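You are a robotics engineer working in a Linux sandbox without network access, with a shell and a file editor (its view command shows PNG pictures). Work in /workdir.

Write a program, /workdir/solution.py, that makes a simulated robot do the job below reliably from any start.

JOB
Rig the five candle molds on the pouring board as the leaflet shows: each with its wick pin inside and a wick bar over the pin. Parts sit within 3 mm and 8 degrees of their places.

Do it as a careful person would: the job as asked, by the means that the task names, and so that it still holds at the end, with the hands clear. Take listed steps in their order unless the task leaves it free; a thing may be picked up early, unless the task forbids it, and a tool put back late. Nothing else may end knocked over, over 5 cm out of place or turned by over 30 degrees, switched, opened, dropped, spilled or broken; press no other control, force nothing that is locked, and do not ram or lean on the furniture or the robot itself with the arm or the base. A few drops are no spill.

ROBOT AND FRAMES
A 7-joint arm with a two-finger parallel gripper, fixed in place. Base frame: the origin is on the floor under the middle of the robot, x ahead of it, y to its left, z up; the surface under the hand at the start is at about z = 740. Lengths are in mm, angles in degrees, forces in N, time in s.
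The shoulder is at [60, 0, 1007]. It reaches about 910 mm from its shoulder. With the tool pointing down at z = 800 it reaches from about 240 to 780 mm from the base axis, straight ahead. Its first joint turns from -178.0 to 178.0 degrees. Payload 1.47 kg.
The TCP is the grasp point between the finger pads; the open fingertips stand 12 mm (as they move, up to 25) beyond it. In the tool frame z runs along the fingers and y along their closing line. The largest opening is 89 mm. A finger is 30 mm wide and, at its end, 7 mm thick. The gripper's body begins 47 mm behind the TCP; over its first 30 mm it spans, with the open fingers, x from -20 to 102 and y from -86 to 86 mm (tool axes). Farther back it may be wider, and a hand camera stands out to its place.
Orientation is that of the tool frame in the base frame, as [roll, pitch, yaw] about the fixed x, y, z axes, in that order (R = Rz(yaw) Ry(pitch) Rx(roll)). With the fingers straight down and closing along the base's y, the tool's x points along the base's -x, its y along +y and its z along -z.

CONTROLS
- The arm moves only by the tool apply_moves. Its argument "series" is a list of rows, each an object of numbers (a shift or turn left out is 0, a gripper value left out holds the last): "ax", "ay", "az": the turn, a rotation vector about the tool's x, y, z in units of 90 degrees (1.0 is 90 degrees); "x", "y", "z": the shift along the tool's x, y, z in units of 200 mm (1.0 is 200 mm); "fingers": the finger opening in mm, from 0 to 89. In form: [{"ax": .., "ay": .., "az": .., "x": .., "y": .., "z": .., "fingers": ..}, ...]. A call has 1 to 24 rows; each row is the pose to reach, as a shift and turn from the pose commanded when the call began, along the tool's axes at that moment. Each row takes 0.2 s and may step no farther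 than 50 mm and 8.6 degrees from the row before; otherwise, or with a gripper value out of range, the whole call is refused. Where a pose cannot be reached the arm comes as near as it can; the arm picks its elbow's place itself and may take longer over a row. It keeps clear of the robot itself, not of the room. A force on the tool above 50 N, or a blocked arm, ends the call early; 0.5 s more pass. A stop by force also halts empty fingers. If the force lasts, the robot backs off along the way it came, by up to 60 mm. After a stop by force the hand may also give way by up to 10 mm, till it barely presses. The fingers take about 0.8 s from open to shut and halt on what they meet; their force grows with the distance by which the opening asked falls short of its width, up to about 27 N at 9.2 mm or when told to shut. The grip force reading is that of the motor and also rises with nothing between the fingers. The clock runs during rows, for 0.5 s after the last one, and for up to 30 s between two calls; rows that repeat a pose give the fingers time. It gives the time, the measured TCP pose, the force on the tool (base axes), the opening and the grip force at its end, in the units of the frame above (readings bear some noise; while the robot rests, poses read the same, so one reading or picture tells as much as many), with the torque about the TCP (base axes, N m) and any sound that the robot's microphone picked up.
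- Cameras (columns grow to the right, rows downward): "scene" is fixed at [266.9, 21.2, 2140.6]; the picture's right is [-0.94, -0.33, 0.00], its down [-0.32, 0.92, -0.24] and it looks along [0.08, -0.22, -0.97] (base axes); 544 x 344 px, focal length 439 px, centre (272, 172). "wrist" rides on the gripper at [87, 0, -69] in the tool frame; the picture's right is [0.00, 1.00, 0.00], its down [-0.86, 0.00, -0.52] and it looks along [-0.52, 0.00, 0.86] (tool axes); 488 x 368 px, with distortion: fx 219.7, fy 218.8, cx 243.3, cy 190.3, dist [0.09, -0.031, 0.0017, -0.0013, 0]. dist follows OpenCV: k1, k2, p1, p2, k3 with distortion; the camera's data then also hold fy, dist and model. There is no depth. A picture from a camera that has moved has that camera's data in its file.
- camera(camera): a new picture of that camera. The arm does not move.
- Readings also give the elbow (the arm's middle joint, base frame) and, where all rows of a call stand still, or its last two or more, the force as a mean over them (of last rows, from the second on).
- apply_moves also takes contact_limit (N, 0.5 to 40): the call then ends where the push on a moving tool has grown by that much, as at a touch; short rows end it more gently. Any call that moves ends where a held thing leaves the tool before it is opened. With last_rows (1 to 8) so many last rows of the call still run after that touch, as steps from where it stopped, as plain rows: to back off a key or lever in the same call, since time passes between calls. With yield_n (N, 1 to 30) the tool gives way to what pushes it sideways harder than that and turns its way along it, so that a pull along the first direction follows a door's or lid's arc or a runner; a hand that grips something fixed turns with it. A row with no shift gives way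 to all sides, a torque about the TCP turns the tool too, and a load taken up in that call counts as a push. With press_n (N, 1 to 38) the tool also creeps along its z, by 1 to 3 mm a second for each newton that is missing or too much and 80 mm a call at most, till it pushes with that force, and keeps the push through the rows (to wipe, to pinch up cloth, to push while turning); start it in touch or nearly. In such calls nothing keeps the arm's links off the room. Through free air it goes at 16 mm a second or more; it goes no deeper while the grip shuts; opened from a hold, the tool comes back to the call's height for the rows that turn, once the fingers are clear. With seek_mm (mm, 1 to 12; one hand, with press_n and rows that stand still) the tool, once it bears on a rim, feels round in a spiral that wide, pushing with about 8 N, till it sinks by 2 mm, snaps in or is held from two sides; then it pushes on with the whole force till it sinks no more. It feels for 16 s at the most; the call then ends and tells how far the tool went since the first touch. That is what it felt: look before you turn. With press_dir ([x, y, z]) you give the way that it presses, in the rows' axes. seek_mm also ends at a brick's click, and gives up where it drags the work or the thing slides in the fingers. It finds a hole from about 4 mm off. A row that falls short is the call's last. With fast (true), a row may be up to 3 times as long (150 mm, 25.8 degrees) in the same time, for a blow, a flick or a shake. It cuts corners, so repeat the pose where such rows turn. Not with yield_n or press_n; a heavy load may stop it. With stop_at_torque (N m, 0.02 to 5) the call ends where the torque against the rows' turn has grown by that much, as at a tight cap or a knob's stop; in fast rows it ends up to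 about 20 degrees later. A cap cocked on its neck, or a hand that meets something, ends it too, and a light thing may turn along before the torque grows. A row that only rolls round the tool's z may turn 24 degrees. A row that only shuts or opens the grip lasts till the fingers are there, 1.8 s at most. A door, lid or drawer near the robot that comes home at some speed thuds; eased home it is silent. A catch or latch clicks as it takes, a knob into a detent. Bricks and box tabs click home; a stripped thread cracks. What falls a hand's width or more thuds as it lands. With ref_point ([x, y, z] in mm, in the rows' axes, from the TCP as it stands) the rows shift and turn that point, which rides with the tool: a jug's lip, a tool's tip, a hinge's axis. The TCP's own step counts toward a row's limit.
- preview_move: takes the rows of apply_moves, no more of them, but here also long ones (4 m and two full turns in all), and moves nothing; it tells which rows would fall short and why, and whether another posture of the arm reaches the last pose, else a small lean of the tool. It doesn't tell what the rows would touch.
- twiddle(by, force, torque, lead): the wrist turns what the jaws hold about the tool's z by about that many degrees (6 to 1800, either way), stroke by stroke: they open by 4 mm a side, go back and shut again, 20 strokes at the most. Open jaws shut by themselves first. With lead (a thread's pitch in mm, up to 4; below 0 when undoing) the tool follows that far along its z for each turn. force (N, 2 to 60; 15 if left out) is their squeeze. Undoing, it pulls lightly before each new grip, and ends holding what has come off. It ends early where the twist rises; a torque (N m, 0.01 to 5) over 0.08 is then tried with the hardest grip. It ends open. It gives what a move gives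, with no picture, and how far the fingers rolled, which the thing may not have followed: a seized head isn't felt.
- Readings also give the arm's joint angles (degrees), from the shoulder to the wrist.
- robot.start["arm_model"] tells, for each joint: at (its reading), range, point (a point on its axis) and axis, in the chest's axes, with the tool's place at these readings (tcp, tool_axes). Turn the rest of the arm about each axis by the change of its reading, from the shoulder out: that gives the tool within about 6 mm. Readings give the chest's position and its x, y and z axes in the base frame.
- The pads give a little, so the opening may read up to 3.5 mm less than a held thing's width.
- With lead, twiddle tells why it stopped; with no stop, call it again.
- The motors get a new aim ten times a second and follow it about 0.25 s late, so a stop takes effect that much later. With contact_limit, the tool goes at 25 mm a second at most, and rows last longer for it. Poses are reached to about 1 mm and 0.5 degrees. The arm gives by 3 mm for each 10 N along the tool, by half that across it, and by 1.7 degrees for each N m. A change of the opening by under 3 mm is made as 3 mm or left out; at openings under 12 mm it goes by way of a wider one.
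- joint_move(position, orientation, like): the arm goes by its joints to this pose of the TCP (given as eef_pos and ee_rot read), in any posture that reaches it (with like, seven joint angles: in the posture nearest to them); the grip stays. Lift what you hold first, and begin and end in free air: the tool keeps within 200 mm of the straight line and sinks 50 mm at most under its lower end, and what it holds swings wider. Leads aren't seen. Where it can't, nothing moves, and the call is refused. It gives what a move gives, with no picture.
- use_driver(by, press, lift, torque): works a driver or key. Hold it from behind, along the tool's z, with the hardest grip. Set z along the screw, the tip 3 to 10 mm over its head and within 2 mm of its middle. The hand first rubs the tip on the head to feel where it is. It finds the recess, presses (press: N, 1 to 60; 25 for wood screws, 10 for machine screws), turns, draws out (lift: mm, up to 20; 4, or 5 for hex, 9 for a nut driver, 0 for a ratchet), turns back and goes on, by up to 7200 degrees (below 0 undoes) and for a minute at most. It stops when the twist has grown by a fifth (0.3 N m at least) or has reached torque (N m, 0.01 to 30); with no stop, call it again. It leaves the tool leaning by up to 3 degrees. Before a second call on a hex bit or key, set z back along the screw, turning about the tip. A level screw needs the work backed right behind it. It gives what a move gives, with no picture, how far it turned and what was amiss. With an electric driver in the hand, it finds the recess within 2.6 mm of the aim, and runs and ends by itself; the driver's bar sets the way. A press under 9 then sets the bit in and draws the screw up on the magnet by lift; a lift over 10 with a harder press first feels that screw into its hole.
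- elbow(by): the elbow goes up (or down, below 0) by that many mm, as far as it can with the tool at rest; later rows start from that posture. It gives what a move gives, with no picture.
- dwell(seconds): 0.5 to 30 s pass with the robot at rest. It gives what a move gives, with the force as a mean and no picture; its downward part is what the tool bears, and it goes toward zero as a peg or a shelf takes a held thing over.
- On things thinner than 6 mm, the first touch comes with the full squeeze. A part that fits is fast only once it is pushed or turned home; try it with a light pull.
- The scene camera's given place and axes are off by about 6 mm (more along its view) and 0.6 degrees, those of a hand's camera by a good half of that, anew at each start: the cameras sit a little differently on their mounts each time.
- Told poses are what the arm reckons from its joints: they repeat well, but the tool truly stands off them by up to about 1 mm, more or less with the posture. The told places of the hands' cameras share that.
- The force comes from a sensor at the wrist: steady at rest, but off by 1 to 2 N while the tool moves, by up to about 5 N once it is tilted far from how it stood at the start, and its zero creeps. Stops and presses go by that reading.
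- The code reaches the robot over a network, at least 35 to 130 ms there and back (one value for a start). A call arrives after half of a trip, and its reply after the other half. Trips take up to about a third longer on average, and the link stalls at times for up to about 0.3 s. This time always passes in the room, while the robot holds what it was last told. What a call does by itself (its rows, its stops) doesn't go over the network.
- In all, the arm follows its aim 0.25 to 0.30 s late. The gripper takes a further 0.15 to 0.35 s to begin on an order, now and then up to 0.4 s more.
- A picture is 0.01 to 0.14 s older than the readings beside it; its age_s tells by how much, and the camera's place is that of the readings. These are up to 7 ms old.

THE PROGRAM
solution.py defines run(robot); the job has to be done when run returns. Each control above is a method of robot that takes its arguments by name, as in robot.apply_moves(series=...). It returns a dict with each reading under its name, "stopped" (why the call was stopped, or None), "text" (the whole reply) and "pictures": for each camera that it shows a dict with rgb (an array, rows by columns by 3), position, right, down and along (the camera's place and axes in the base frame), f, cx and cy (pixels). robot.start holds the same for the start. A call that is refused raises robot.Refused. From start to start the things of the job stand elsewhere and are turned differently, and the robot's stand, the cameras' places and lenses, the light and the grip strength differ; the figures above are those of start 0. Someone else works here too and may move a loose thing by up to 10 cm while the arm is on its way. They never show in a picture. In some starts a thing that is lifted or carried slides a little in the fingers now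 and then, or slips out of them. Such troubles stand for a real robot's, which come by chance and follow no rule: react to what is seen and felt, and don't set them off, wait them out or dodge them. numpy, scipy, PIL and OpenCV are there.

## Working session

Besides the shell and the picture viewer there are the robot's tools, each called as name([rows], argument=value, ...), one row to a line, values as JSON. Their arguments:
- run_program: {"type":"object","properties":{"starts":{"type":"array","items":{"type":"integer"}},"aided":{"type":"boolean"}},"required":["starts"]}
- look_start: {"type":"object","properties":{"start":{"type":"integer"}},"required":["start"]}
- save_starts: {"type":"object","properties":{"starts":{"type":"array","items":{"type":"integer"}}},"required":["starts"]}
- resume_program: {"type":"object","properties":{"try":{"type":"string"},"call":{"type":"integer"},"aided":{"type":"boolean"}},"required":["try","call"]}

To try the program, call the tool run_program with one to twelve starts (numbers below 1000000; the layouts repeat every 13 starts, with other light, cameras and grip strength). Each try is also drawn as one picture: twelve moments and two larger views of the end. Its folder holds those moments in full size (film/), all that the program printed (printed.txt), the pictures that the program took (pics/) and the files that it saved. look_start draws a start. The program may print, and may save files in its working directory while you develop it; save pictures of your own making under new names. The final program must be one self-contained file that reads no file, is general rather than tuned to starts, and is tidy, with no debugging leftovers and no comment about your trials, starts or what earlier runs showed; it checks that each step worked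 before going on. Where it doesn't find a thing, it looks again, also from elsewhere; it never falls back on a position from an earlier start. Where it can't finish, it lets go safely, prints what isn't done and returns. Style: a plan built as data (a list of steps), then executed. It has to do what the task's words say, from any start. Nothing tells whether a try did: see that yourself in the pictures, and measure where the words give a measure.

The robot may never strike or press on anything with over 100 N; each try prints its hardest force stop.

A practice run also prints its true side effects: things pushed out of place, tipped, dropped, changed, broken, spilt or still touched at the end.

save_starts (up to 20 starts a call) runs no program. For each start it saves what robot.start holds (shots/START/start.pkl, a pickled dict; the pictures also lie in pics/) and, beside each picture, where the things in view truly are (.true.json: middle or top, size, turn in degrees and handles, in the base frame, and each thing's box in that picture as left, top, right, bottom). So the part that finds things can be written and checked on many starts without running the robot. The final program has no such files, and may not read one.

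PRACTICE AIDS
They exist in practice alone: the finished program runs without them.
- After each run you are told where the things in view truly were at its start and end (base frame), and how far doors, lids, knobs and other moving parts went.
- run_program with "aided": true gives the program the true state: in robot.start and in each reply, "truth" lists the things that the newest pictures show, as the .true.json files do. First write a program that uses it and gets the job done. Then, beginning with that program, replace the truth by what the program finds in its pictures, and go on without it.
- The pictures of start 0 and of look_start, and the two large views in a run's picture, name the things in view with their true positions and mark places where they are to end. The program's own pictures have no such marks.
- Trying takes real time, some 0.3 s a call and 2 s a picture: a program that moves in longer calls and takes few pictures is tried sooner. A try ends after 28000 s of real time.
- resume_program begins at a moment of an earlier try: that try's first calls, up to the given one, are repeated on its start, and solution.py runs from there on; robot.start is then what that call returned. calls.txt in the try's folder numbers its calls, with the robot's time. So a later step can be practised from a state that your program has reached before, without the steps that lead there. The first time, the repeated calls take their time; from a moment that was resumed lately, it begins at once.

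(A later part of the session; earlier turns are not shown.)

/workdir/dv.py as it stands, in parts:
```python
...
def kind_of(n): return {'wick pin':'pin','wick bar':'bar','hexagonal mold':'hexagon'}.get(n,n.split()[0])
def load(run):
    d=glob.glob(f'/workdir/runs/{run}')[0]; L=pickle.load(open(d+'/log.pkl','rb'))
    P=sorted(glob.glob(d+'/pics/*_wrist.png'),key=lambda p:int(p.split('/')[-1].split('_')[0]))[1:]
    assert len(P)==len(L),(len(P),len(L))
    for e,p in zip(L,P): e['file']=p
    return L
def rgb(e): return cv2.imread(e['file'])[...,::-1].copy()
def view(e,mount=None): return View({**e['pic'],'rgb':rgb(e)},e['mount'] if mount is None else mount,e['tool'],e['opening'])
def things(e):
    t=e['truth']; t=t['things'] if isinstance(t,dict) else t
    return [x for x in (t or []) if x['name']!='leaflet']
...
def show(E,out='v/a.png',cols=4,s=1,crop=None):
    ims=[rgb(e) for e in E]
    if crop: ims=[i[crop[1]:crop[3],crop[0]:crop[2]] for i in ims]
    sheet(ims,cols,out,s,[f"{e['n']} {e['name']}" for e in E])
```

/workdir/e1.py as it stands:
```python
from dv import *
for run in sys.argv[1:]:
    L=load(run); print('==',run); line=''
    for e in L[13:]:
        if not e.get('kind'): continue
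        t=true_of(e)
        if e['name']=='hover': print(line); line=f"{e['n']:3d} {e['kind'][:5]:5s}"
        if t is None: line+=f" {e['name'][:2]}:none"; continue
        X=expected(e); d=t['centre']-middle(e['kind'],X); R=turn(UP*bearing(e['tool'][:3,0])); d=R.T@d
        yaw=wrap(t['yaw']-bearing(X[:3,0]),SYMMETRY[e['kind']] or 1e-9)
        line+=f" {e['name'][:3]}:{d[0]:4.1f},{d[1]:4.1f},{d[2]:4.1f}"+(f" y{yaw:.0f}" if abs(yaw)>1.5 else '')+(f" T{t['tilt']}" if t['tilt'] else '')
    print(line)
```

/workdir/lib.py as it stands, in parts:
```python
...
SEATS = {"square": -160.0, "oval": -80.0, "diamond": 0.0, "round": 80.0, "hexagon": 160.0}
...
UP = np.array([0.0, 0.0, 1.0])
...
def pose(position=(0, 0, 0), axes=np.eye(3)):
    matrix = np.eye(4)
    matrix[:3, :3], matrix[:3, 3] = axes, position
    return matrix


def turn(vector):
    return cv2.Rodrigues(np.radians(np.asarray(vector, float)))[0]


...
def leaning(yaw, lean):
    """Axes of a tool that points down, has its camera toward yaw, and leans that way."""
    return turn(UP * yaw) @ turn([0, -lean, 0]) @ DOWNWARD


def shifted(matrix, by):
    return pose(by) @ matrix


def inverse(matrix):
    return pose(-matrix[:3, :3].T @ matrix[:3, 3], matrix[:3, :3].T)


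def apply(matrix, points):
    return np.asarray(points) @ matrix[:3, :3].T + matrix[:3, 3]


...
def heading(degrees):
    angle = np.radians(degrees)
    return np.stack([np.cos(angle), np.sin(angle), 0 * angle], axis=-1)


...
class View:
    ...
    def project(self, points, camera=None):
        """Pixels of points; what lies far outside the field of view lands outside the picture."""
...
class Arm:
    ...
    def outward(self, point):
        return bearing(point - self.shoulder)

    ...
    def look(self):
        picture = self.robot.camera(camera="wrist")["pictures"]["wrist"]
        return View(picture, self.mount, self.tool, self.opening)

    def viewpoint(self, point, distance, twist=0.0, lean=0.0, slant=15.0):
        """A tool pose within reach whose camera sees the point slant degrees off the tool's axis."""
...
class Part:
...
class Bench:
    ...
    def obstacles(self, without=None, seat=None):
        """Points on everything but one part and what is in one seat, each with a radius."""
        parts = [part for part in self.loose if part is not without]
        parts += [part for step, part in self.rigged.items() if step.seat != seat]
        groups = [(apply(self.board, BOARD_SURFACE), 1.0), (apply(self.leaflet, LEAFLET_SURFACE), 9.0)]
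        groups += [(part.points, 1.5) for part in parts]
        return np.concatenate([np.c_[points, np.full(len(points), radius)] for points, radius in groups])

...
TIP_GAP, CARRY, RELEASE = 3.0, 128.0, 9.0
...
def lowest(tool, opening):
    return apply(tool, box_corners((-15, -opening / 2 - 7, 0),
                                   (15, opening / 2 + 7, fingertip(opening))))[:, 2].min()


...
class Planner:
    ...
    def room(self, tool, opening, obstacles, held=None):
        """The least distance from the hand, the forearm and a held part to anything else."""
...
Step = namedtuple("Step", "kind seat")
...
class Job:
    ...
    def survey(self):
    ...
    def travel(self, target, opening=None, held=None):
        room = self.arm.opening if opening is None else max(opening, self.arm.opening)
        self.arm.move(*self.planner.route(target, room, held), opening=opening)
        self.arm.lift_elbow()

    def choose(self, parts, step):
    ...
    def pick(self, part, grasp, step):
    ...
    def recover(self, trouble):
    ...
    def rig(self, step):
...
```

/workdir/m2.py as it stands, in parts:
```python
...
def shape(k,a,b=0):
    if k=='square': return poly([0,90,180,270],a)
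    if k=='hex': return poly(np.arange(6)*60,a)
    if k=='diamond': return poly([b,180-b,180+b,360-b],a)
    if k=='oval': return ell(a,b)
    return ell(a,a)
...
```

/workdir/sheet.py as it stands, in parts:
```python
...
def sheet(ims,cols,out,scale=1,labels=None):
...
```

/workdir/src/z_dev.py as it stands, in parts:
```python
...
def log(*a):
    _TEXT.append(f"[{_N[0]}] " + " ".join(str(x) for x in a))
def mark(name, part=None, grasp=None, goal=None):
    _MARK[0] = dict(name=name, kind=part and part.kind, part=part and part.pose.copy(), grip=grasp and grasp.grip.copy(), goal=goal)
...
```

View /workdir/v/a.png

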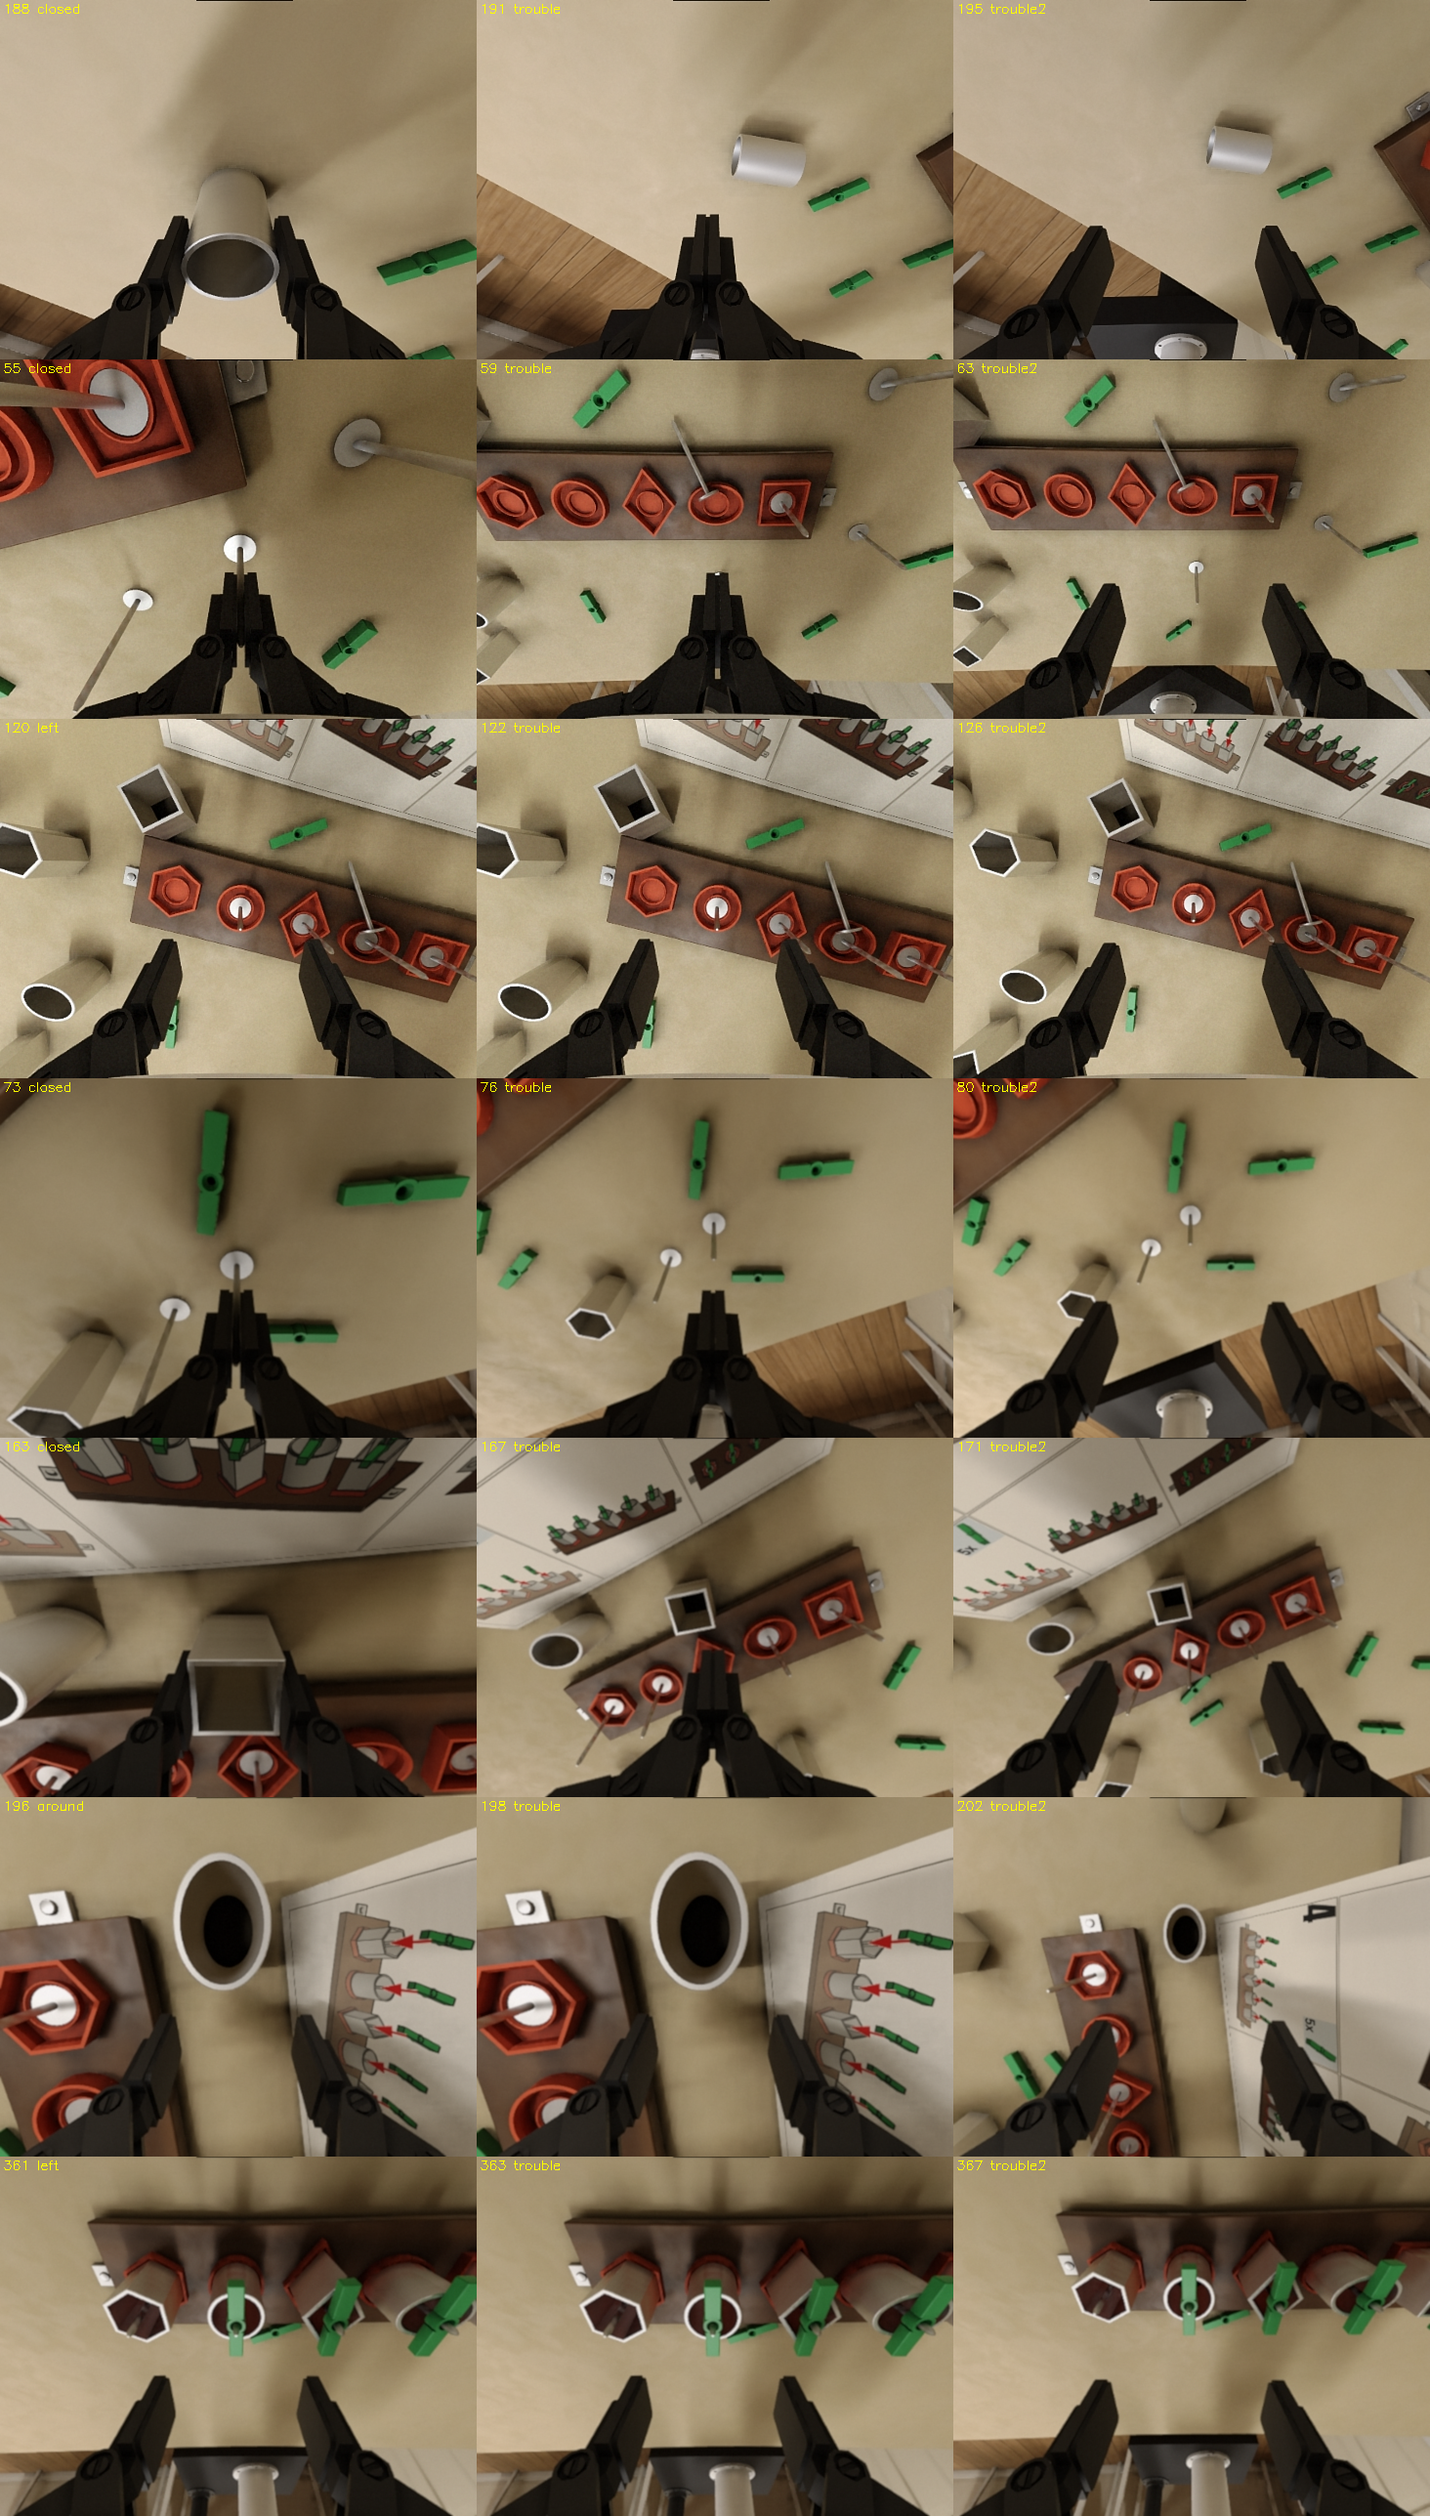

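```bash
cd /workdir && cat > s2.py <<'E'
from dv import *
for run in ['009_start0','009_start2']:
    L=load(run); e=[e for e in L if e['name']=='trouble'][0]
    print([t for t in things(e) if t.get('tilt')])
L=load('009_start0'); e=[e for e in L if e['name']=='trouble'][0]; a=rgb(e)[110:210,240:360]
L=load('009_start2'); e=[e for e in L if e['name']=='trouble'][0]; b=rgb(e)[50:170,170:314]
sheet([cv2.resize(a,(600,500),interpolation=cv2.INTER_CUBIC),cv2.resize(b,(600,500),interpolation=cv2.INTER_CUBIC)],2,'v/a.png',1,['',''])
E
python3 s2.py; cat sheet.py; python3 e1.py 009_start4 009_start5 | cut -c1-200
```

```text
[{'name': 'round mold', 'centre': [584.0, -81.0, 764.0], 'size': [48.0, 48.0, 65.0], 'yaw': 170.0, 'tilt': 90, 'foot_top_z': [735.0, 794.0]}]
[{'name': 'wick pin', 'centre': [502.0, -479.0, 763.0], 'size': [26.0, 26.0, 88.0], 'yaw': -113.0, 'tilt': 110, 'foot_top_z': [733.0, 793.0]}]
import cv2, numpy as np, pickle, sys
def sheet(ims,cols,out,scale=1,labels=None):
    ims=[cv2.resize(i,None,fx=scale,fy=scale,interpolation=cv2.INTER_CUBIC) if scale!=1 else i.copy() for i in ims]
    h=max(i.shape[0] for i in ims); w=max(i.shape[1] for i in ims)
    rows=(len(ims)+cols-1)//cols
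    S=np.zeros((rows*h,cols*w,3),np.uint8)
    for k,i in enumerate(ims):
        i=np.ascontiguousarray(i)
        if labels: cv2.putText(i,str(labels[k]),(3,13),0,0.45,(255,255,0),1)
        S[k//cols*h:k//cols*h+i.shape[0],k%cols*w:k%cols*w+i.shape[1]]=i
    cv2.imwrite(out,S[...,::-1])
== 009_start4

 30 bar   hov:-0.8, 0.3,-0.0 aro: 0.3, 0.7,-0.1 clo: 0.5,-0.3,-0.1 ove: 0.4,-0.1,-1.3 low: 1.3, 1.3, 3.0 T2 dow: 2.6, 0.9, 3.5 T4 lef: 2.3, 0.6,-0.1
 49 pin   hov: 0.4, 0.3,-0.1 aro: 0.1, 0.8,-0.2 clo:-0.6,-0.4,-0.2 ove:-0.2, 0.2,-0.1 low:-0.3, 0.8,-0.6 dow:-0.1, 0.7,-0.0 lef:-0.9, 0.4,-0.1
 68 pin   hov:-0.6, 0.2,-0.1 aro:-0.8, 0.2,-0.1 clo:-0.3,-0.7,-0.1
 82 pin   hov:-0.9, 0.7,-0.1 aro:-0.8, 0.9,-0.2 clo:-0.3, 0.0,-0.2 ove:-0.2,-0.1, 0.1 low: 0.1,-0.0,-0.2 dow: 0.2, 0.4,-0.2 lef: 0.0, 0.6,-0.1
101 pin   hov:-0.8, 0.4,-0.1 aro:-0.7, 0.1,-0.2 clo:-0.7, 0.1,-0.2 ove:-0.2,-0.2, 0.3 low:-0.3, 0.6, 0.0 dow:-0.3, 0.0, 0.0 lef: 0.1, 0.6,-0.1
120 pin   hov:-0.4, 0.9,-0.0 aro:-0.8, 0.7,-0.1 clo:-0.3,-0.1,-0.1 ove:-0.5, 0.4, 0.4 low:-0.3, 0.9, 0.3 dow:-0.2, 0.4,-0.0 lef: 0.1, 0.6,-0.1
139 pin   hov: 0.3,-0.0,-0.1 aro: 0.7,-0.1,-0.0 clo: 0.4, 0.9,-0.0 ove: 0.1,-0.2, 0.1 low:-0.5, 0.2,-0.3 dow: 0.2,-0.2,-0.1 lef: 0.1, 0.6,-0.1
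158 squar hov:-0.0, 0.3,-0.5 aro: 0.6, 0.4,-0.3 clo: 0.6, 0.4, 0.7
173 squar hov: 0.2, 0.8,-0.5 aro: 0.3, 0.7,-0.5 clo:-0.4,-0.5, 0.5 ove: 0.2, 0.3, 0.5 low: 0.5, 0.4,-0.2 dow: 0.5,-0.1, 0.4 lef: 0.4, 0.3,-0.6
193 oval  hov: 0.3,-0.4,-0.4 aro:60.6, 5.1,-0.3
204 oval  hov: 0.3,-0.3,-0.4 aro: 0.2,-0.1,-0.3 clo: 0.2,-0.1, 0.7 ove: 0.7, 0.6,-4.3 y-2 T1 low:-0.3, 0.2,-0.4 dow:-0.8, 0.0,-0.3 lef:-0.6, 0.2,-0.6
224 diamo hov: 0.1, 0.0,-0.6 aro: 0.9, 0.7,-0.2 clo: 0.2, 0.1, 0.8 ove: 0.7, 0.0, 0.2 low: 0.3, 1.1, 0.8 dow:-0.3, 0.4, 0.6 lef:-0.2, 0.6,-0.6
243 round hov:-0.1, 0.2,-0.5 aro: 0.3, 0.1,-0.3 clo: 0.3, 0.1, 0.7 ove: 0.2, 0.7,-0.5 low: 0.5, 0.2,-0.2 dow: 0.5, 0.3, 0.6 lef: 0.5, 0.2,-0.6
263 hexag hov: 0.4, 0.2,-0.5 aro:-0.2, 0.2,-0.2 clo: 0.8, 0.5, 0.8 ove: 0.5, 0.0, 0.1 low: 1.1, 0.6, 0.4 dow: 0.3, 0.7, 0.8 lef: 0.5, 0.3,-0.6
283 bar   hov:-0.3,-0.1,-0.1 aro: 0.5,-0.1,-0.0 clo: 0.3,-1.5,-0.0 ove: 0.4,-0.1, 0.3 low: 0.2,-0.2, 0.4 dow: 0.0, 0.3,-0.1 lef: 0.3, 0.6,-0.1
303 bar   hov:-0.3,-0.2, 0.0 aro: 0.7,-0.1,-0.0 clo: 0.7,-0.1,-0.0 ove: 1.0, 0.4, 0.5 low: 1.0, 0.1, 0.4 dow: 0.7, 0.4, 0.1 lef: 0.2, 0.6,-0.1
323 bar   hov: 0.5, 0.7, 0.0 aro: 0.4, 0.2,-0.0 clo:-0.1, 1.1,-0.0 ove: 0.5, 0.5,-0.1 low: 0.3, 0.1, 0.0 dow: 0.3, 0.4, 0.4 lef: 1.1, 0.6,-0.1
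343 bar   hov:-0.2, 0.4, 0.0 aro:-0.4, 0.6,-0.0 clo:-0.6,-0.4,-0.0 ove: 0.7,-0.3, 0.0 low: 1.2, 0.3, 0.1 dow: 0.8, 0.4,-0.0 lef: 1.1, 0.6,-0.1
== 009_start5

 31 pin   hov: 0.1,-0.7, 0.1 aro:-0.6,-0.5, 0.1 clo:-0.6,-0.5, 0.1 ove:-0.1,-0.3, 0.3 low:-0.5, 0.4, 0.2 dow:-0.1,-0.0, 0.1 lef: 0.3, 0.1, 0.1
 50 pin   hov:-0.8,-0.6, 0.1 aro:-0.1,-0.6, 0.1 clo:-0.1,-0.6, 0.1 ove: 0.3,-0.4,-0.0 low:-0.3, 0.2, 0.8 dow:-0.3,-0.1, 0.1 lef:-0.3,-0.2, 0.1
 69 pin   hov:-0.2,-0.8, 0.1 aro:-0.1,-0.9, 0.1 clo:-0.1,-0.9, 0.1 ove:-0.3,-0.5,-0.1 low:-0.3,-0.9,-0.2 dow: 0.2,-0.3, 0.1 lef: 0.4,-0.2, 0.1
 88 pin   hov: 0.3,-1.0, 0.2 aro: 0.2,-0.9, 0.2 clo:-0.1,-1.9, 0.2 ove: 0.6,-0.7,-0.1 low: 0.1,-1.1, 2.3 dow: 0.1,-0.1, 2.2 lef:-0.2,-0.3, 0.1
107 pin   hov: 0.3,-0.5, 0.2 aro: 0.1,-0.7, 0.1 clo: 0.1,-0.7, 0.1 ove: 0.4,-1.1, 0.3 low: 0.1,-0.4, 0.1 dow: 0.2,-0.6, 0.0 lef: 0.5,-0.5, 0.1
126 squar hov:-0.6,-0.1,-0.3 aro: 0.0, 0.2, 0.1 clo: 0.7,-0.6, 1.1 ove: 1.0,-0.1,-0.4 low: 1.0,-0.0, 0.6 T1 dow: 1.0,-0.1, 0.9 lef: 1.4, 0.3,-0.4
145 oval  hov:-0.2,-1.1,-0.4 aro: 0.2,-0.5, 0.0 clo: 0.2,-0.5, 1.0 ove: 1.1, 0.6,-0.4 low: 1.2, 0.0, 0.9 dow: 1.7,-0.1, 0.8 lef: 0.8,-1.0,-0.4
165 diamo hov: 0.6,-0.7,-0.3 aro: 1.9,-0.8, 0.1 clo: 1.9,-0.8, 1.1 ove: 1.2,-0.3, 0.4 low: 0.2,-0.1, 0.1 dow: 0.3,-0.6, 0.2 lef: 0.2,-0.4,-0.4
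184 round hov: 0.5,-0.3,-0.4 aro: 0.5,-0.6, 0.1 clo: 0.5,-0.6, 1.1 ove: 0.1,-0.0, 0.5 low: 0.4,-0.6, 0.5 dow: 0.0,-0.8, 0.7 lef:-0.4,-1.1,-0.4
203 hexag hov: 0.0,-0.5,-0.3 aro:-0.3,-0.2,-0.1 clo:-0.3,-0.2, 0.9 ove:-0.4, 0.2,-0.4 low:-0.6,-0.2, 0.6 dow: 0.1,-0.6, 0.7 lef:-0.1,-0.7,-0.4
222 bar   hov:-0.1,-0.2, 0.2 aro: 0.2,-0.0, 0.2 clo: 0.2,-0.0, 0.2 ove: 0.7, 0.3, 0.6 low: 0.8,-0.2, 0.4 dow: 0.7,-0.2, 1.2 lef: 0.3,-0.0, 0.1
242 bar   hov:-0.3,-0.4, 0.1 aro: 0.6,-0.1, 0.2 clo: 0.6,-0.1, 0.2 ove: 0.4,-0.9,-0.2 low: 0.9,-0.4, 0.3 dow: 0.4,-0.5, 0.2 lef: 0.4,-0.8, 0.1
262 bar   hov:-0.3,-0.2, 0.2 aro: 0.1, 0.0, 0.2 clo:-0.3,-0.9, 0.2 ove: 1.3,-0.2, 1.0 low: 1.4,-0.8, 0.2 dow: 1.3,-0.4, 0.6 lef: 1.2,-0.9, 0.1
282 bar   hov:-0.2,-0.5, 0.1 aro:-0.3,-0.3, 0.1 clo:-0.3,-0.3, 0.1 ove: 1.1,-0.5, 0.1 low: 0.6,-0.8, 0.4 dow: 0.7,-0.5, 0.5 lef: 0.5,-1.0, 0.1
302 bar   hov: 0.2, 0.1, 0.2 aro: 1.2, 0.4, 0.2 clo: 1.4,-0.5, 0.2 ove: 0.5,-0.1,-0.2 low: 1.0,-0.0, 0.4 dow: 0.2,-0.7, 0.0 lef: 0.6,-0.4, 0.1
```

View /workdir/v/a.png

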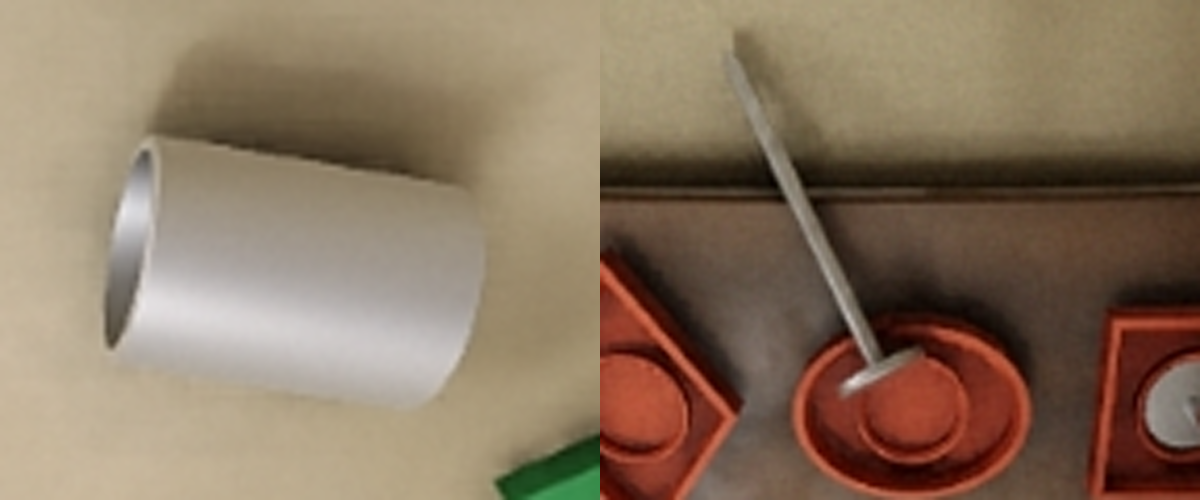

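```bash
cd /workdir && cat > src/x_drop.py <<'E'

import random
def _views(job, point, name, kind):
    arm, P = job.arm, job.planner
    for twist, lean, slant in ((0, 35, 15), (-90, -8, 20), (0, -8, 20), (90, -8, 20)):
        for dist, back in ((260, 0), (290, 0), (290, 10), (300, 20), (330, 30)):
            tool = arm.viewpoint(point, dist, twist, lean + back, slant)
            if P.room(tool, 0, job.bench.obstacles()) > 15 and lowest(tool, 0) > job.bench.table + CARRY: break
        try: job.travel(tool, 0)
        except Trouble as t: log("view", t); continue
        mark(name, Part(kind, pose(point))); arm.look()
def _run(robot):
    job = Job(robot); job.survey()
    arm, B, P = job.arm, job.bench, job.planner
    rnd = random.Random(int(abs(B.loose[0].pose[0, 3]) * 1000))
    rigpins = rnd.choice([2, 3])
    seats = list(SEATS); rnd.shuffle(seats)
    for seat in seats[:rigpins]: job.rig(Step("pin", seat))
    kinds = ["pin"] * (5 - rigpins) + ["bar"] * 3 + list(SEATS); rnd.shuffle(kinds)
    used = []
    for kind in kinds:
        try:
            part, grasp = job.pick(*job.choose([p for p in B.loose if p.kind == kind and not any(np.linalg.norm(p.pose[:2, 3] - u[:2]) < 60 for u in used)], None), None)
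            for _ in range(200):
                q = [rnd.uniform(-210, 210), rnd.uniform(-80, 70), 0] if rnd.random() < 0.3 else [rnd.uniform(-330, 330), rnd.uniform(70, 240), 0]
                p = apply(B.board, q)
                if 380 < np.hypot(*p[:2]) < 700 and all(np.linalg.norm(p - u) > 110 for u in used): break
            used.append(p)
            tool = pose(p + UP * (arm.tool[2, 3] - B.table + 8), leaning(arm.outward(p) + rnd.uniform(-50, 50), rnd.uniform(0, 25)) @ turn([rnd.uniform(-20, 20), 0, 0]))
            d = heading(rnd.uniform(0, 360)); v = rnd.choice([0, 20, 35])
            job.travel(shifted(tool, -d * v * 2))
            arm.run([shifted(tool, d * v * k) for k in (-1, 0, 1, 2)], 89)
            robot.dwell(seconds=2)
            log("dropped", kind, q)
            _views(job, p + UP * 15, "fallen", kind)
        except Trouble as t:
            job.recover(t)
E
cat lib.py src/z_dev.py src/x_drop.py > solution.py; python3 -c "import solution"
```

```text
(no output)
```

run_program(starts=[13,15,17,19,21,22], aided=true)

```text
start 13: the program ran to its end; ended at 462 s after 256 calls; force stops 0; side effects: none; picture: runs/010_start13/film.png
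truly, at the start (base frame, mm): wick pin middle [302.0, -351.0, 784.0], turned 156.0 degrees; wick pin middle [226.0, -712.0, 784.0], turned -151.0 degrees; wick pin middle [250.0, -446.0, 784.0], turned 103.0 degrees; wick pin middle [425.0, -625.0, 784.0], turned -65.0 degrees; wick pin middle [130.0, -446.0, 784.0], turned 8.0 degrees; hexagonal mold middle [352.0, -445.0, 772.0], turned -174.0 degrees; round mold middle [591.0, -22.0, 772.0], turned 112.0 degrees; diamond mold middle [672.0, -200.0, 772.0], turned -128.0 degrees; oval mold middle [710.0, -311.0, 772.0], turned -93.0 degrees; square mold middle [328.0, -127.0, 772.0], turned 90.0 degrees; wick bar middle [425.0, -341.0, 746.0], turned -51.0 degrees; wick bar middle [528.0, -181.0, 746.0], turned 123.0 degrees; wick bar middle [217.0, -580.0, 746.0], turned 69.0 degrees; wick bar middle [352.0, -249.0, 746.0], turned 140.0 degrees; wick bar middle [79.0, -501.0, 746.0], turned -11.0 degrees
truly, at the end (base frame, mm):

start 15: the program ran to its end; ended at 516 s after 273 calls; force stops 0; side effects: mold round was dropped, not set down; mold square was dropped, not set down; mold oval was dropped, not set down; mold diamond was dropped, not set down; picture: runs/010_start15/film.png
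truly, at the start (base frame, mm): wick pin middle [348.0, -371.0, 784.0], turned 96.0 degrees; wick pin middle [263.0, -315.0, 784.0], turned 171.0 degrees; wick pin middle [295.0, -466.0, 784.0], turned -128.0 degrees; wick pin middle [271.0, -567.0, 784.0], turned 103.0 degrees; wick pin middle [411.0, -660.0, 784.0], turned 109.0 degrees; hexagonal mold middle [724.0, -197.0, 772.0], turned -109.0 degrees; round mold middle [831.0, -151.0, 772.0], turned -85.0 degrees; diamond mold middle [531.0, 14.0, 772.0], turned -156.0 degrees; oval mold middle [583.0, -122.0, 772.0], turned -149.0 degrees; square mold middle [699.0, -334.0, 772.0], turned 85.0 degrees; wick bar middle [603.0, -453.0, 746.0], turned 80.0 degrees; wick bar middle [259.0, -231.0, 746.0], turned 90.0 degrees; wick bar middle [141.0, -422.0, 746.0], turned 96.0 degrees; wick bar middle [460.0, -178.0, 746.0], turned -36.0 degrees; wick bar middle [166.0, -616.0, 746.0], turned -111.0 degrees; leaflet middle [676.0, -582.0, 873.0], turned -136.0 degrees
truly, at the end (base frame, mm):

start 17: the program ran to its end; ended at 511 s after 267 calls; force stops 0; side effects: mold square was dropped, not set down; mold hexagonal was dropped, not set down; mold round was dropped, not set down; picture: runs/010_start17/film.png
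truly, at the start (base frame, mm): wick pin middle [838.0, -362.0, 784.0], turned -50.0 degrees; wick pin middle [502.0, -118.0, 784.0], turned -109.0 degrees; wick pin middle [616.0, -419.0, 784.0], turned 3.0 degrees; wick pin middle [434.0, -166.0, 784.0], turned -174.0 degrees; wick pin middle [447.0, -236.0, 784.0], turned -6.0 degrees; hexagonal mold middle [430.0, -68.0, 772.0], turned 10.0 degrees; round mold middle [795.0, 298.0, 772.0], turned -140.0 degrees; diamond mold middle [495.0, 186.0, 772.0], turned 176.0 degrees; oval mold middle [755.0, 102.0, 772.0], turned -98.0 degrees; square mold middle [740.0, -21.0, 772.0], turned -94.0 degrees; wick bar middle [569.0, -1.0, 746.0], turned -65.0 degrees; wick bar middle [510.0, -254.0, 746.0], turned 141.0 degrees; wick bar middle [447.0, -351.0, 746.0], turned 64.0 degrees; wick bar middle [515.0, 5.0, 746.0], turned -76.0 degrees; wick bar middle [752.0, -223.0, 746.0], turned -102.0 degrees
truly, at the end (base frame, mm): wick pin middle [626.0, -95.0, 774.0], turned -12.0 degrees; wick pin middle [644.0, 51.0, 805.0], turned -94.0 degrees; wick pin middle [578.0, -147.0, 759.0], turned -61.0 degrees; wick pin middle [644.0, -110.0, 805.0], turned -160.0 degrees; wick pin middle [642.0, -71.0, 774.0], turned -9.0 degrees; hexagonal mold middle [331.0, 236.0, 763.0], turned 23.0 degrees; round mold middle [403.0, -175.0, 764.0], turned 128.0 degrees; diamond mold middle [491.0, 187.0, 772.0], turned 167.0 degrees; oval mold middle [757.0, 13.0, 772.0], turned -100.0 degrees; square mold middle [456.0, -266.0, 762.0], turned -130.0 degrees; wick bar middle [569.0, -1.0, 746.0], turned -65.0 degrees; wick bar middle [427.0, 106.0, 746.0], turned -115.0 degrees; wick bar middle [435.0, 62.0, 747.0], turned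 -91.0 degrees; wick bar middle [752.0, -223.0, 746.0], turned -102.0 degrees; leaflet middle [893.0, -30.0, 873.0], turned -90.0 degrees

start 19: the program ran to its end; ended at 536 s after 273 calls; force stops 0; side effects: mold round was dropped, not set down; mold square was dropped, not set down; mold oval was dropped, not set down; picture: runs/010_start19/film.png
truly, at the start (base frame, mm): wick pin middle [335.0, -637.0, 784.0], turned 60.0 degrees; wick pin middle [250.0, -616.0, 784.0], turned -43.0 degrees; wick pin middle [150.0, -457.0, 784.0], turned -59.0 degrees; wick pin middle [218.0, -564.0, 784.0], turned 126.0 degrees; wick pin middle [225.0, -464.0, 784.0], turned 21.0 degrees; hexagonal mold middle [517.0, -265.0, 772.0], turned -5.0 degrees; round mold middle [718.0, -70.0, 772.0], turned -87.0 degrees; diamond mold middle [744.0, -241.0, 772.0], turned 60.0 degrees; oval mold middle [649.0, -403.0, 772.0], turned 105.0 degrees; square mold middle [340.0, -421.0, 772.0], turned -63.0 degrees; wick bar middle [498.0, -173.0, 746.0], turned -166.0 degrees; wick bar middle [360.0, -239.0, 746.0], turned -135.0 degrees; wick bar middle [545.0, -505.0, 746.0], turned -123.0 degrees; wick bar middle [314.0, -325.0, 746.0], turned -73.0 degrees; wick bar middle [395.0, -295.0, 746.0], turned -13.0 degrees
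truly, at the end (base frame, mm): wick pin middle [335.0, -637.0, 784.0], turned 60.0 degrees; wick pin middle [449.0, -462.0, 805.0], turned -12.0 degrees; wick pin middle [618.0, -292.0, 805.0], turned -14.0 degrees; wick pin middle [505.0, -406.0, 805.0], turned 155.0 degrees; wick pin middle [225.0, -464.0, 784.0], turned 21.0 degrees; hexagonal mold middle [638.0, -97.0, 763.0], turned 9.0 degrees; round mold middle [625.0, -163.0, 764.0], turned 132.0 degrees; diamond mold middle [273.0, -299.0, 761.0], turned -54.0 degrees; oval mold middle [356.0, -178.0, 772.0], turned -161.0 degrees; square mold middle [766.0, -114.0, 762.0], turned -99.0 degrees; wick bar middle [466.0, -179.0, 746.0], turned -119.0 degrees; wick bar middle [337.0, -251.0, 747.0], turned -151.0 degrees; wick bar middle [545.0, -505.0, 746.0], turned -123.0 degrees; wick bar middle [353.0, -385.0, 746.0], turned 153.0 degrees; wick bar middle [456.0, -324.0, 746.0], turned -118.0 degrees

start 21: the program ran to its end; ended at 561 s after 290 calls; force stops 0; side effects: mold square was dropped, not set down; mold round was dropped, not set down; mold oval was dropped, not set down; picture: runs/010_start21/film.png
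truly, at the start (base frame, mm): wick pin middle [759.0, -267.0, 784.0], turned 141.0 degrees; wick pin middle [462.0, -189.0, 784.0], turned -178.0 degrees; wick pin middle [637.0, -304.0, 784.0], turned -149.0 degrees; wick pin middle [532.0, -252.0, 784.0], turned -162.0 degrees; wick pin middle [444.0, -28.0, 784.0], turned -15.0 degrees; hexagonal mold middle [736.0, 220.0, 772.0], turned 64.0 degrees; round mold middle [538.0, 153.0, 772.0], turned 94.0 degrees; diamond mold middle [650.0, 299.0, 772.0], turned 94.0 degrees; oval mold middle [397.0, 90.0, 772.0], turned 145.0 degrees; square mold middle [744.0, -64.0, 772.0], turned -116.0 degrees; wick bar middle [465.0, 216.0, 746.0], turned 28.0 degrees; wick bar middle [518.0, 45.0, 746.0], turned 143.0 degrees; wick bar middle [743.0, -168.0, 746.0], turned 64.0 degrees; wick bar middle [775.0, -388.0, 746.0], turned -57.0 degrees; wick bar middle [555.0, -110.0, 746.0], turned 95.0 degrees
truly, at the end (base frame, mm):

start 22: the program ran to its end; ended at 548 s after 284 calls; force stops 0; side effects: mold round on the floor; mold round was dropped, not set down; mold oval was dropped, not set down; mold square was dropped, not set down; mold hexagonal was dropped, not set down; mold diamond was dropped, not set down; picture: runs/010_start22/film.png
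truly, at the start (base frame, mm): wick pin middle [363.0, -706.0, 784.0], turned 119.0 degrees; wick pin middle [346.0, -371.0, 784.0], turned 125.0 degrees; wick pin middle [143.0, -591.0, 784.0], turned -17.0 degrees; wick pin middle [389.0, -610.0, 784.0], turned 129.0 degrees; wick pin middle [400.0, -296.0, 784.0], turned 93.0 degrees; hexagonal mold middle [572.0, -484.0, 772.0], turned 124.0 degrees; round mold middle [718.0, -323.0, 772.0], turned 92.0 degrees; diamond mold middle [879.0, -190.0, 772.0], turned -151.0 degrees; oval mold middle [454.0, -343.0, 772.0], turned 179.0 degrees; square mold middle [316.0, -303.0, 772.0], turned 65.0 degrees; wick bar middle [470.0, -123.0, 746.0], turned -164.0 degrees; wick bar middle [532.0, -156.0, 746.0], turned 89.0 degrees; wick bar middle [211.0, -510.0, 746.0], turned -4.0 degrees; wick bar middle [218.0, -349.0, 746.0], turned -34.0 degrees; wick bar middle [269.0, -447.0, 746.0], turned -33.0 degrees
truly, at the end (base frame, mm): wick pin middle [363.0, -706.0, 784.0], turned 119.0 degrees; wick pin middle [446.0, -390.0, 765.0], turned 137.0 degrees; wick pin middle [540.0, -371.0, 805.0], turned 28.0 degrees; wick pin middle [709.0, -215.0, 758.0], turned 107.0 degrees; wick pin middle [427.0, -484.0, 805.0], turned 81.0 degrees; hexagonal mold middle [850.0, -55.0, 763.0], turned -76.0 degrees; oval mold middle [678.0, -408.0, 761.0], turned 155.0 degrees; square mold middle [256.0, -422.0, 762.0], turned -28.0 degrees; wick bar middle [470.0, -123.0, 746.0], turned -164.0 degrees; wick bar middle [532.0, -156.0, 746.0], turned 89.0 degrees; wick bar middle [225.0, -577.0, 746.0], turned -76.0 degrees; wick bar middle [479.0, -254.0, 746.0], turned -153.0 degrees; wick bar middle [436.0, -426.0, 765.0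], turned -69.0 degrees
```

```bash
cd /workdir && cat > s3.py <<'E'
from dv import *
def groups(run):
    L=load(run); G=[]
    for i,e in enumerate(L):
        if e['name']=='fallen':
            if L[i-1]['name']!='fallen': G.append([])
            G[-1].append(e)
    return G
if __name__=='__main__':
  ims=[];lab=[]
  for run in sys.argv[1:]:
    for g in groups(run):
        T=[t for e in g for t in things(e) if kind_of(t['name'])==g[0]['kind']]
        p=g[0]['part'][:3,3]
        t=min(T,key=lambda t:np.linalg.norm(t['centre'][:2]-p[:2])) if T else None
        if t is None: print(run,g[0]['n'],g[0]['kind'],'none'); continue
        print(run[4:],g[0]['n'],g[0]['kind'],len(g),'moved',round(np.linalg.norm(t['centre'][:2]-p[:2])),'z',t['centre'][2]-740,'tilt',t['tilt'],apply(inverse(g[0]['board']),t['centre'])[:2].round())
        e=g[min(2,len(g)-1)]; v=view(e); c=v.project(np.array(t['centre'])).astype(int)
        im=cv2.copyMakeBorder(rgb(e),300,300,300,300,0)[c[1]+300-70:c[1]+300+70,c[0]+300-70:c[0]+300+70]
        if im.shape[:2]==(140,140): ims.append(im); lab.append(f"{run[9:]}:{e['n']} {g[0]['kind'][:3]} {t['tilt']}")
  sheet(ims,10,'v/a.png',1,lab)
E
python3 s3.py 010_start13 010_start15 010_start17 010_start19 010_start21 010_start22; grep -h -E "TROUBLE|!|view" runs/010*/log.txt | cut -c1-150
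```

```text
start13 97 oval 4 moved 126 z 21.0 tilt 90 [265. 254.]
start13 132 bar 4 moved 6 z 71.0 tilt 0 [-75.  87.]
start13 151 bar 4 moved 143 z 7.0 tilt 90 [ 84. 191.]
010_start13 188 bar none
010_start13 208 pin none
010_start13 230 square none
start15 91 pin 4 moved 116 z 8.0 tilt 97 [-272.  224.]
start15 112 square 4 moved 46 z 22.0 tilt 90 [-50. -98.]
start15 131 hexagon 4 moved 348 z 23.0 tilt 90 [-516.  -93.]
010_start15 150 oval none
010_start15 170 round none
010_start15 192 pin none
010_start15 212 diamond none
010_start15 233 bar none
010_start15 266 pin none
start17 98 bar 4 moved 116 z 6.0 tilt 0 [29. 75.]
start17 125 bar 3 moved 50 z 7.0 tilt 90 [ 92. 209.]
start17 144 pin 4 moved 103 z 19.0 tilt 82 [-109.   66.]
start17 163 square 4 moved 83 z 22.0 tilt 90 [-236.  188.]
start17 183 bar 4 moved 31 z 6.0 tilt 0 [343.  89.]
start17 217 hexagon 4 moved 128 z 23.0 tilt 90 [266. 313.]
start17 242 round 4 moved 181 z 24.0 tilt 90 [-145.  241.]
start17 261 pin 4 moved 33 z 65.0 tilt 0 [81.  0.]
start19 99 hexagon 4 moved 197 z 23.0 tilt 90 [312. 121.]
start19 121 bar 4 moved 91 z 6.0 tilt 0 [-93. 122.]
start19 140 bar 4 moved 64 z 6.0 tilt 0 [23. 92.]
start19 164 bar 3 moved 36 z 7.0 tilt 90 [-48. 219.]
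start19 184 oval 4 moved 258 z 32.0 tilt 0 [ 56. 266.]
start19 232 square 4 moved 87 z 22.0 tilt 90 [391.  22.]
start19 257 round 4 moved 75 z 24.0 tilt 90 [257.  87.]
start21 79 bar 4 moved 80 z 6.0 tilt 0 [-137.  -97.]
start21 98 hexagon 4 moved 95 z 23.0 tilt 90 [-59. -82.]
start21 121 round 4 moved 284 z 24.0 tilt 90 [ 413. -156.]
010_start21 143 bar none
010_start21 165 diamond none
010_start21 186 oval none
010_start21 206 pin none
010_start21 225 pin none
010_start21 245 square none
010_start21 266 bar none
010_start21 286 pin none
start22 79 bar 4 moved 19 z 25.0 tilt 90 [-112.   36.]
start22 100 square 4 moved 63 z 22.0 tilt 90 [-238.  165.]
start22 132 diamond 4 moved 163 z 21.0 tilt 90 [360. 261.]
start22 157 pin 4 moved 121 z 25.0 tilt 73 [-81.  53.]
start22 177 oval 4 moved 129 z 21.0 tilt 90 [  70. -124.]
start22 196 pin 4 moved 149 z 65.0 tilt 0 [-1. -0.]
start22 216 bar 4 moved 34 z 6.0 tilt 0 [ 38. 126.]
start22 236 round 4 moved 442 z -716.0 tilt 90 [-645.  321.]
start22 257 hexagon 4 moved 336 z 23.0 tilt 90 [441.   4.]
start22 276 pin 4 moved 92 z 18.0 tilt 83 [228.  -9.]
[113]   ! stopped in row 5: the held thing left the tool; the commanded pose is now the measured one None width 0.0
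[113] TROUBLE the arm stopped short (stopped in row 5: the held thing left the tool; the commanded pose is now the measured one) [233. 107. 195.]
[169]   ! stopped in row 20: the held thing left the tool; the commanded pose is now the measured one None width 37.6
[169] TROUBLE the arm stopped short (stopped in row 20: the held thing left the tool; the commanded pose is now the measured one) [-250.  260.  198.]
[227] view the arm stopped short (out of reach)
[244]   ! stopped in row 6: the held thing left the tool; the commanded pose is now the measured one None width 0.0
[244] TROUBLE the arm stopped short (stopped in row 6: the held thing left the tool; the commanded pose is now the measured one) [-362.  -16.  170.]
[250] TROUBLE no part [-362.  -16.  200.]
[71] TROUBLE the part is not between the fingers [-269.  247.   27.]
[247] TROUBLE the part is not between the fingers [-388.   92.   36.]
[122] view the arm stopped short (out of reach)
[195] TROUBLE the part is not between the fingers [ 128. -110.   63.]
[223] TROUBLE no part [242. 206. 188.]
[161] view the arm stopped short (out of reach)
[203] TROUBLE the arm stopped short (out of reach) [-207.  138.  197.]
[210] TROUBLE the arm stopped short (out of reach) [-227.  149.  181.]
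[267] TROUBLE the arm stopped short (out of reach) [-219.  152.  156.]
[284] view the arm stopped short (out of reach)
[112] TROUBLE the part is not between the fingers [-214.  244.   29.]
```

View /workdir/v/a.png

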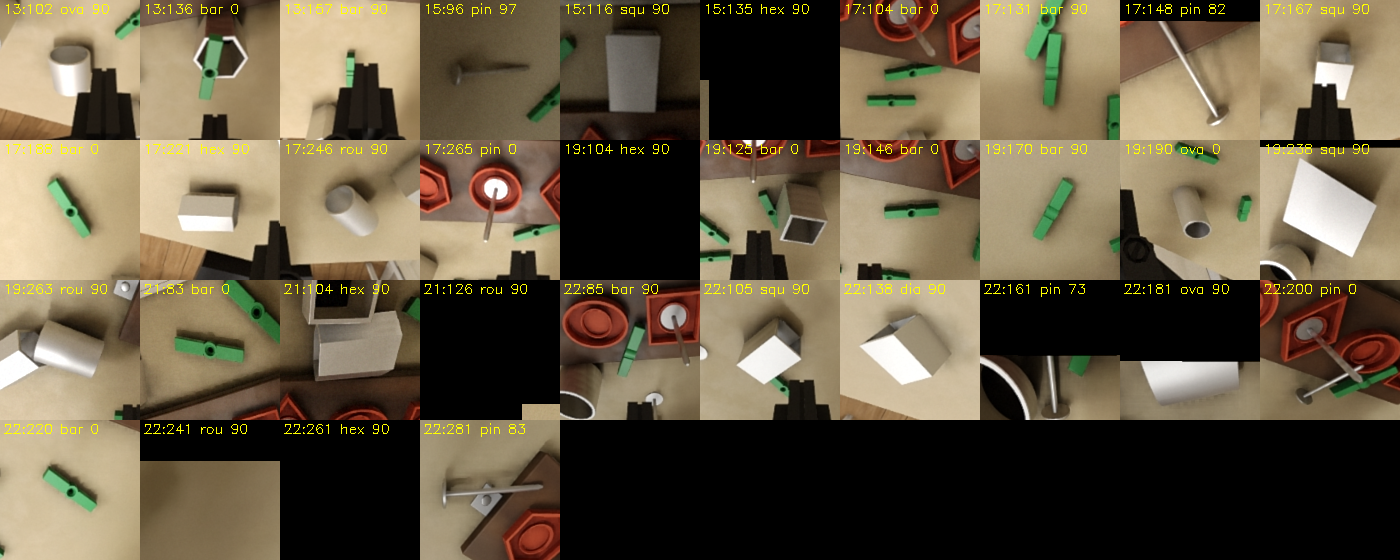

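```bash
cd /workdir && cat > s4.py <<'E'
from s3 import *
E=[]
for run,ns in (('010_start13',(151,188)),('010_start15',(131,150)),('010_start21',(121,143))):
    for g in groups(run):
        if g[0]['n'] in ns: E+= [g[0],g[-1]]; print(run,g[0]['n'],[len(things(e)) for e in g], g[0]['reading']['time'], str(g[-1]['truth'])[:200])
show(E,'v/a.png',4,0.7)
E
python3 s4.py; cat runs/010_start13/printed.txt | head; tail -3 runs/010_start13/calls.txt
```

```text
010_start13 151 [15, 15, 15, 15] 275.1 [{'name': 'wick pin', 'centre': [526.0, -384.0, 805.0], 'size': [26.0, 26.0, 88.0], 'yaw': 171.0, 'tilt': 0, 'foot_top_z': [761.0, 849.0]}, {'name': 'wick pin', 'centre': [226.0, -712.0, 784.0], 'size
010_start13 188 [0, 0, 0, 0] 343.4 []
010_start15 131 [15, 15, 15, 13] 245.6 [{'name': 'wick pin', 'centre': [153.0, -440.0, 748.0], 'size': [26.0, 26.0, 88.0], 'yaw': 151.0, 'tilt': 97, 'foot_top_z': [727.0, 769.0]}, {'name': 'wick pin', 'centre': [562.0, -349.0, 805.0], 'siz
010_start15 150 [0, 0, 0, 0] 280.6 []
010_start21 121 [15, 15, 15, 15] 227.1 [{'name': 'wick pin', 'centre': [759.0, -267.0, 784.0], 'size': [26.0, 26.0, 88.0], 'yaw': 141.0, 'tilt': 0, 'foot_top_z': [740.0, 828.0]}, {'name': 'wick pin', 'centre': [462.0, -189.0, 784.0], 'size
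010_start21 143 [0, 0, 0, 0] 269.3 []
254 460.8 s apply_moves
255 462.3 s apply_moves
256 462.4 s camera
```

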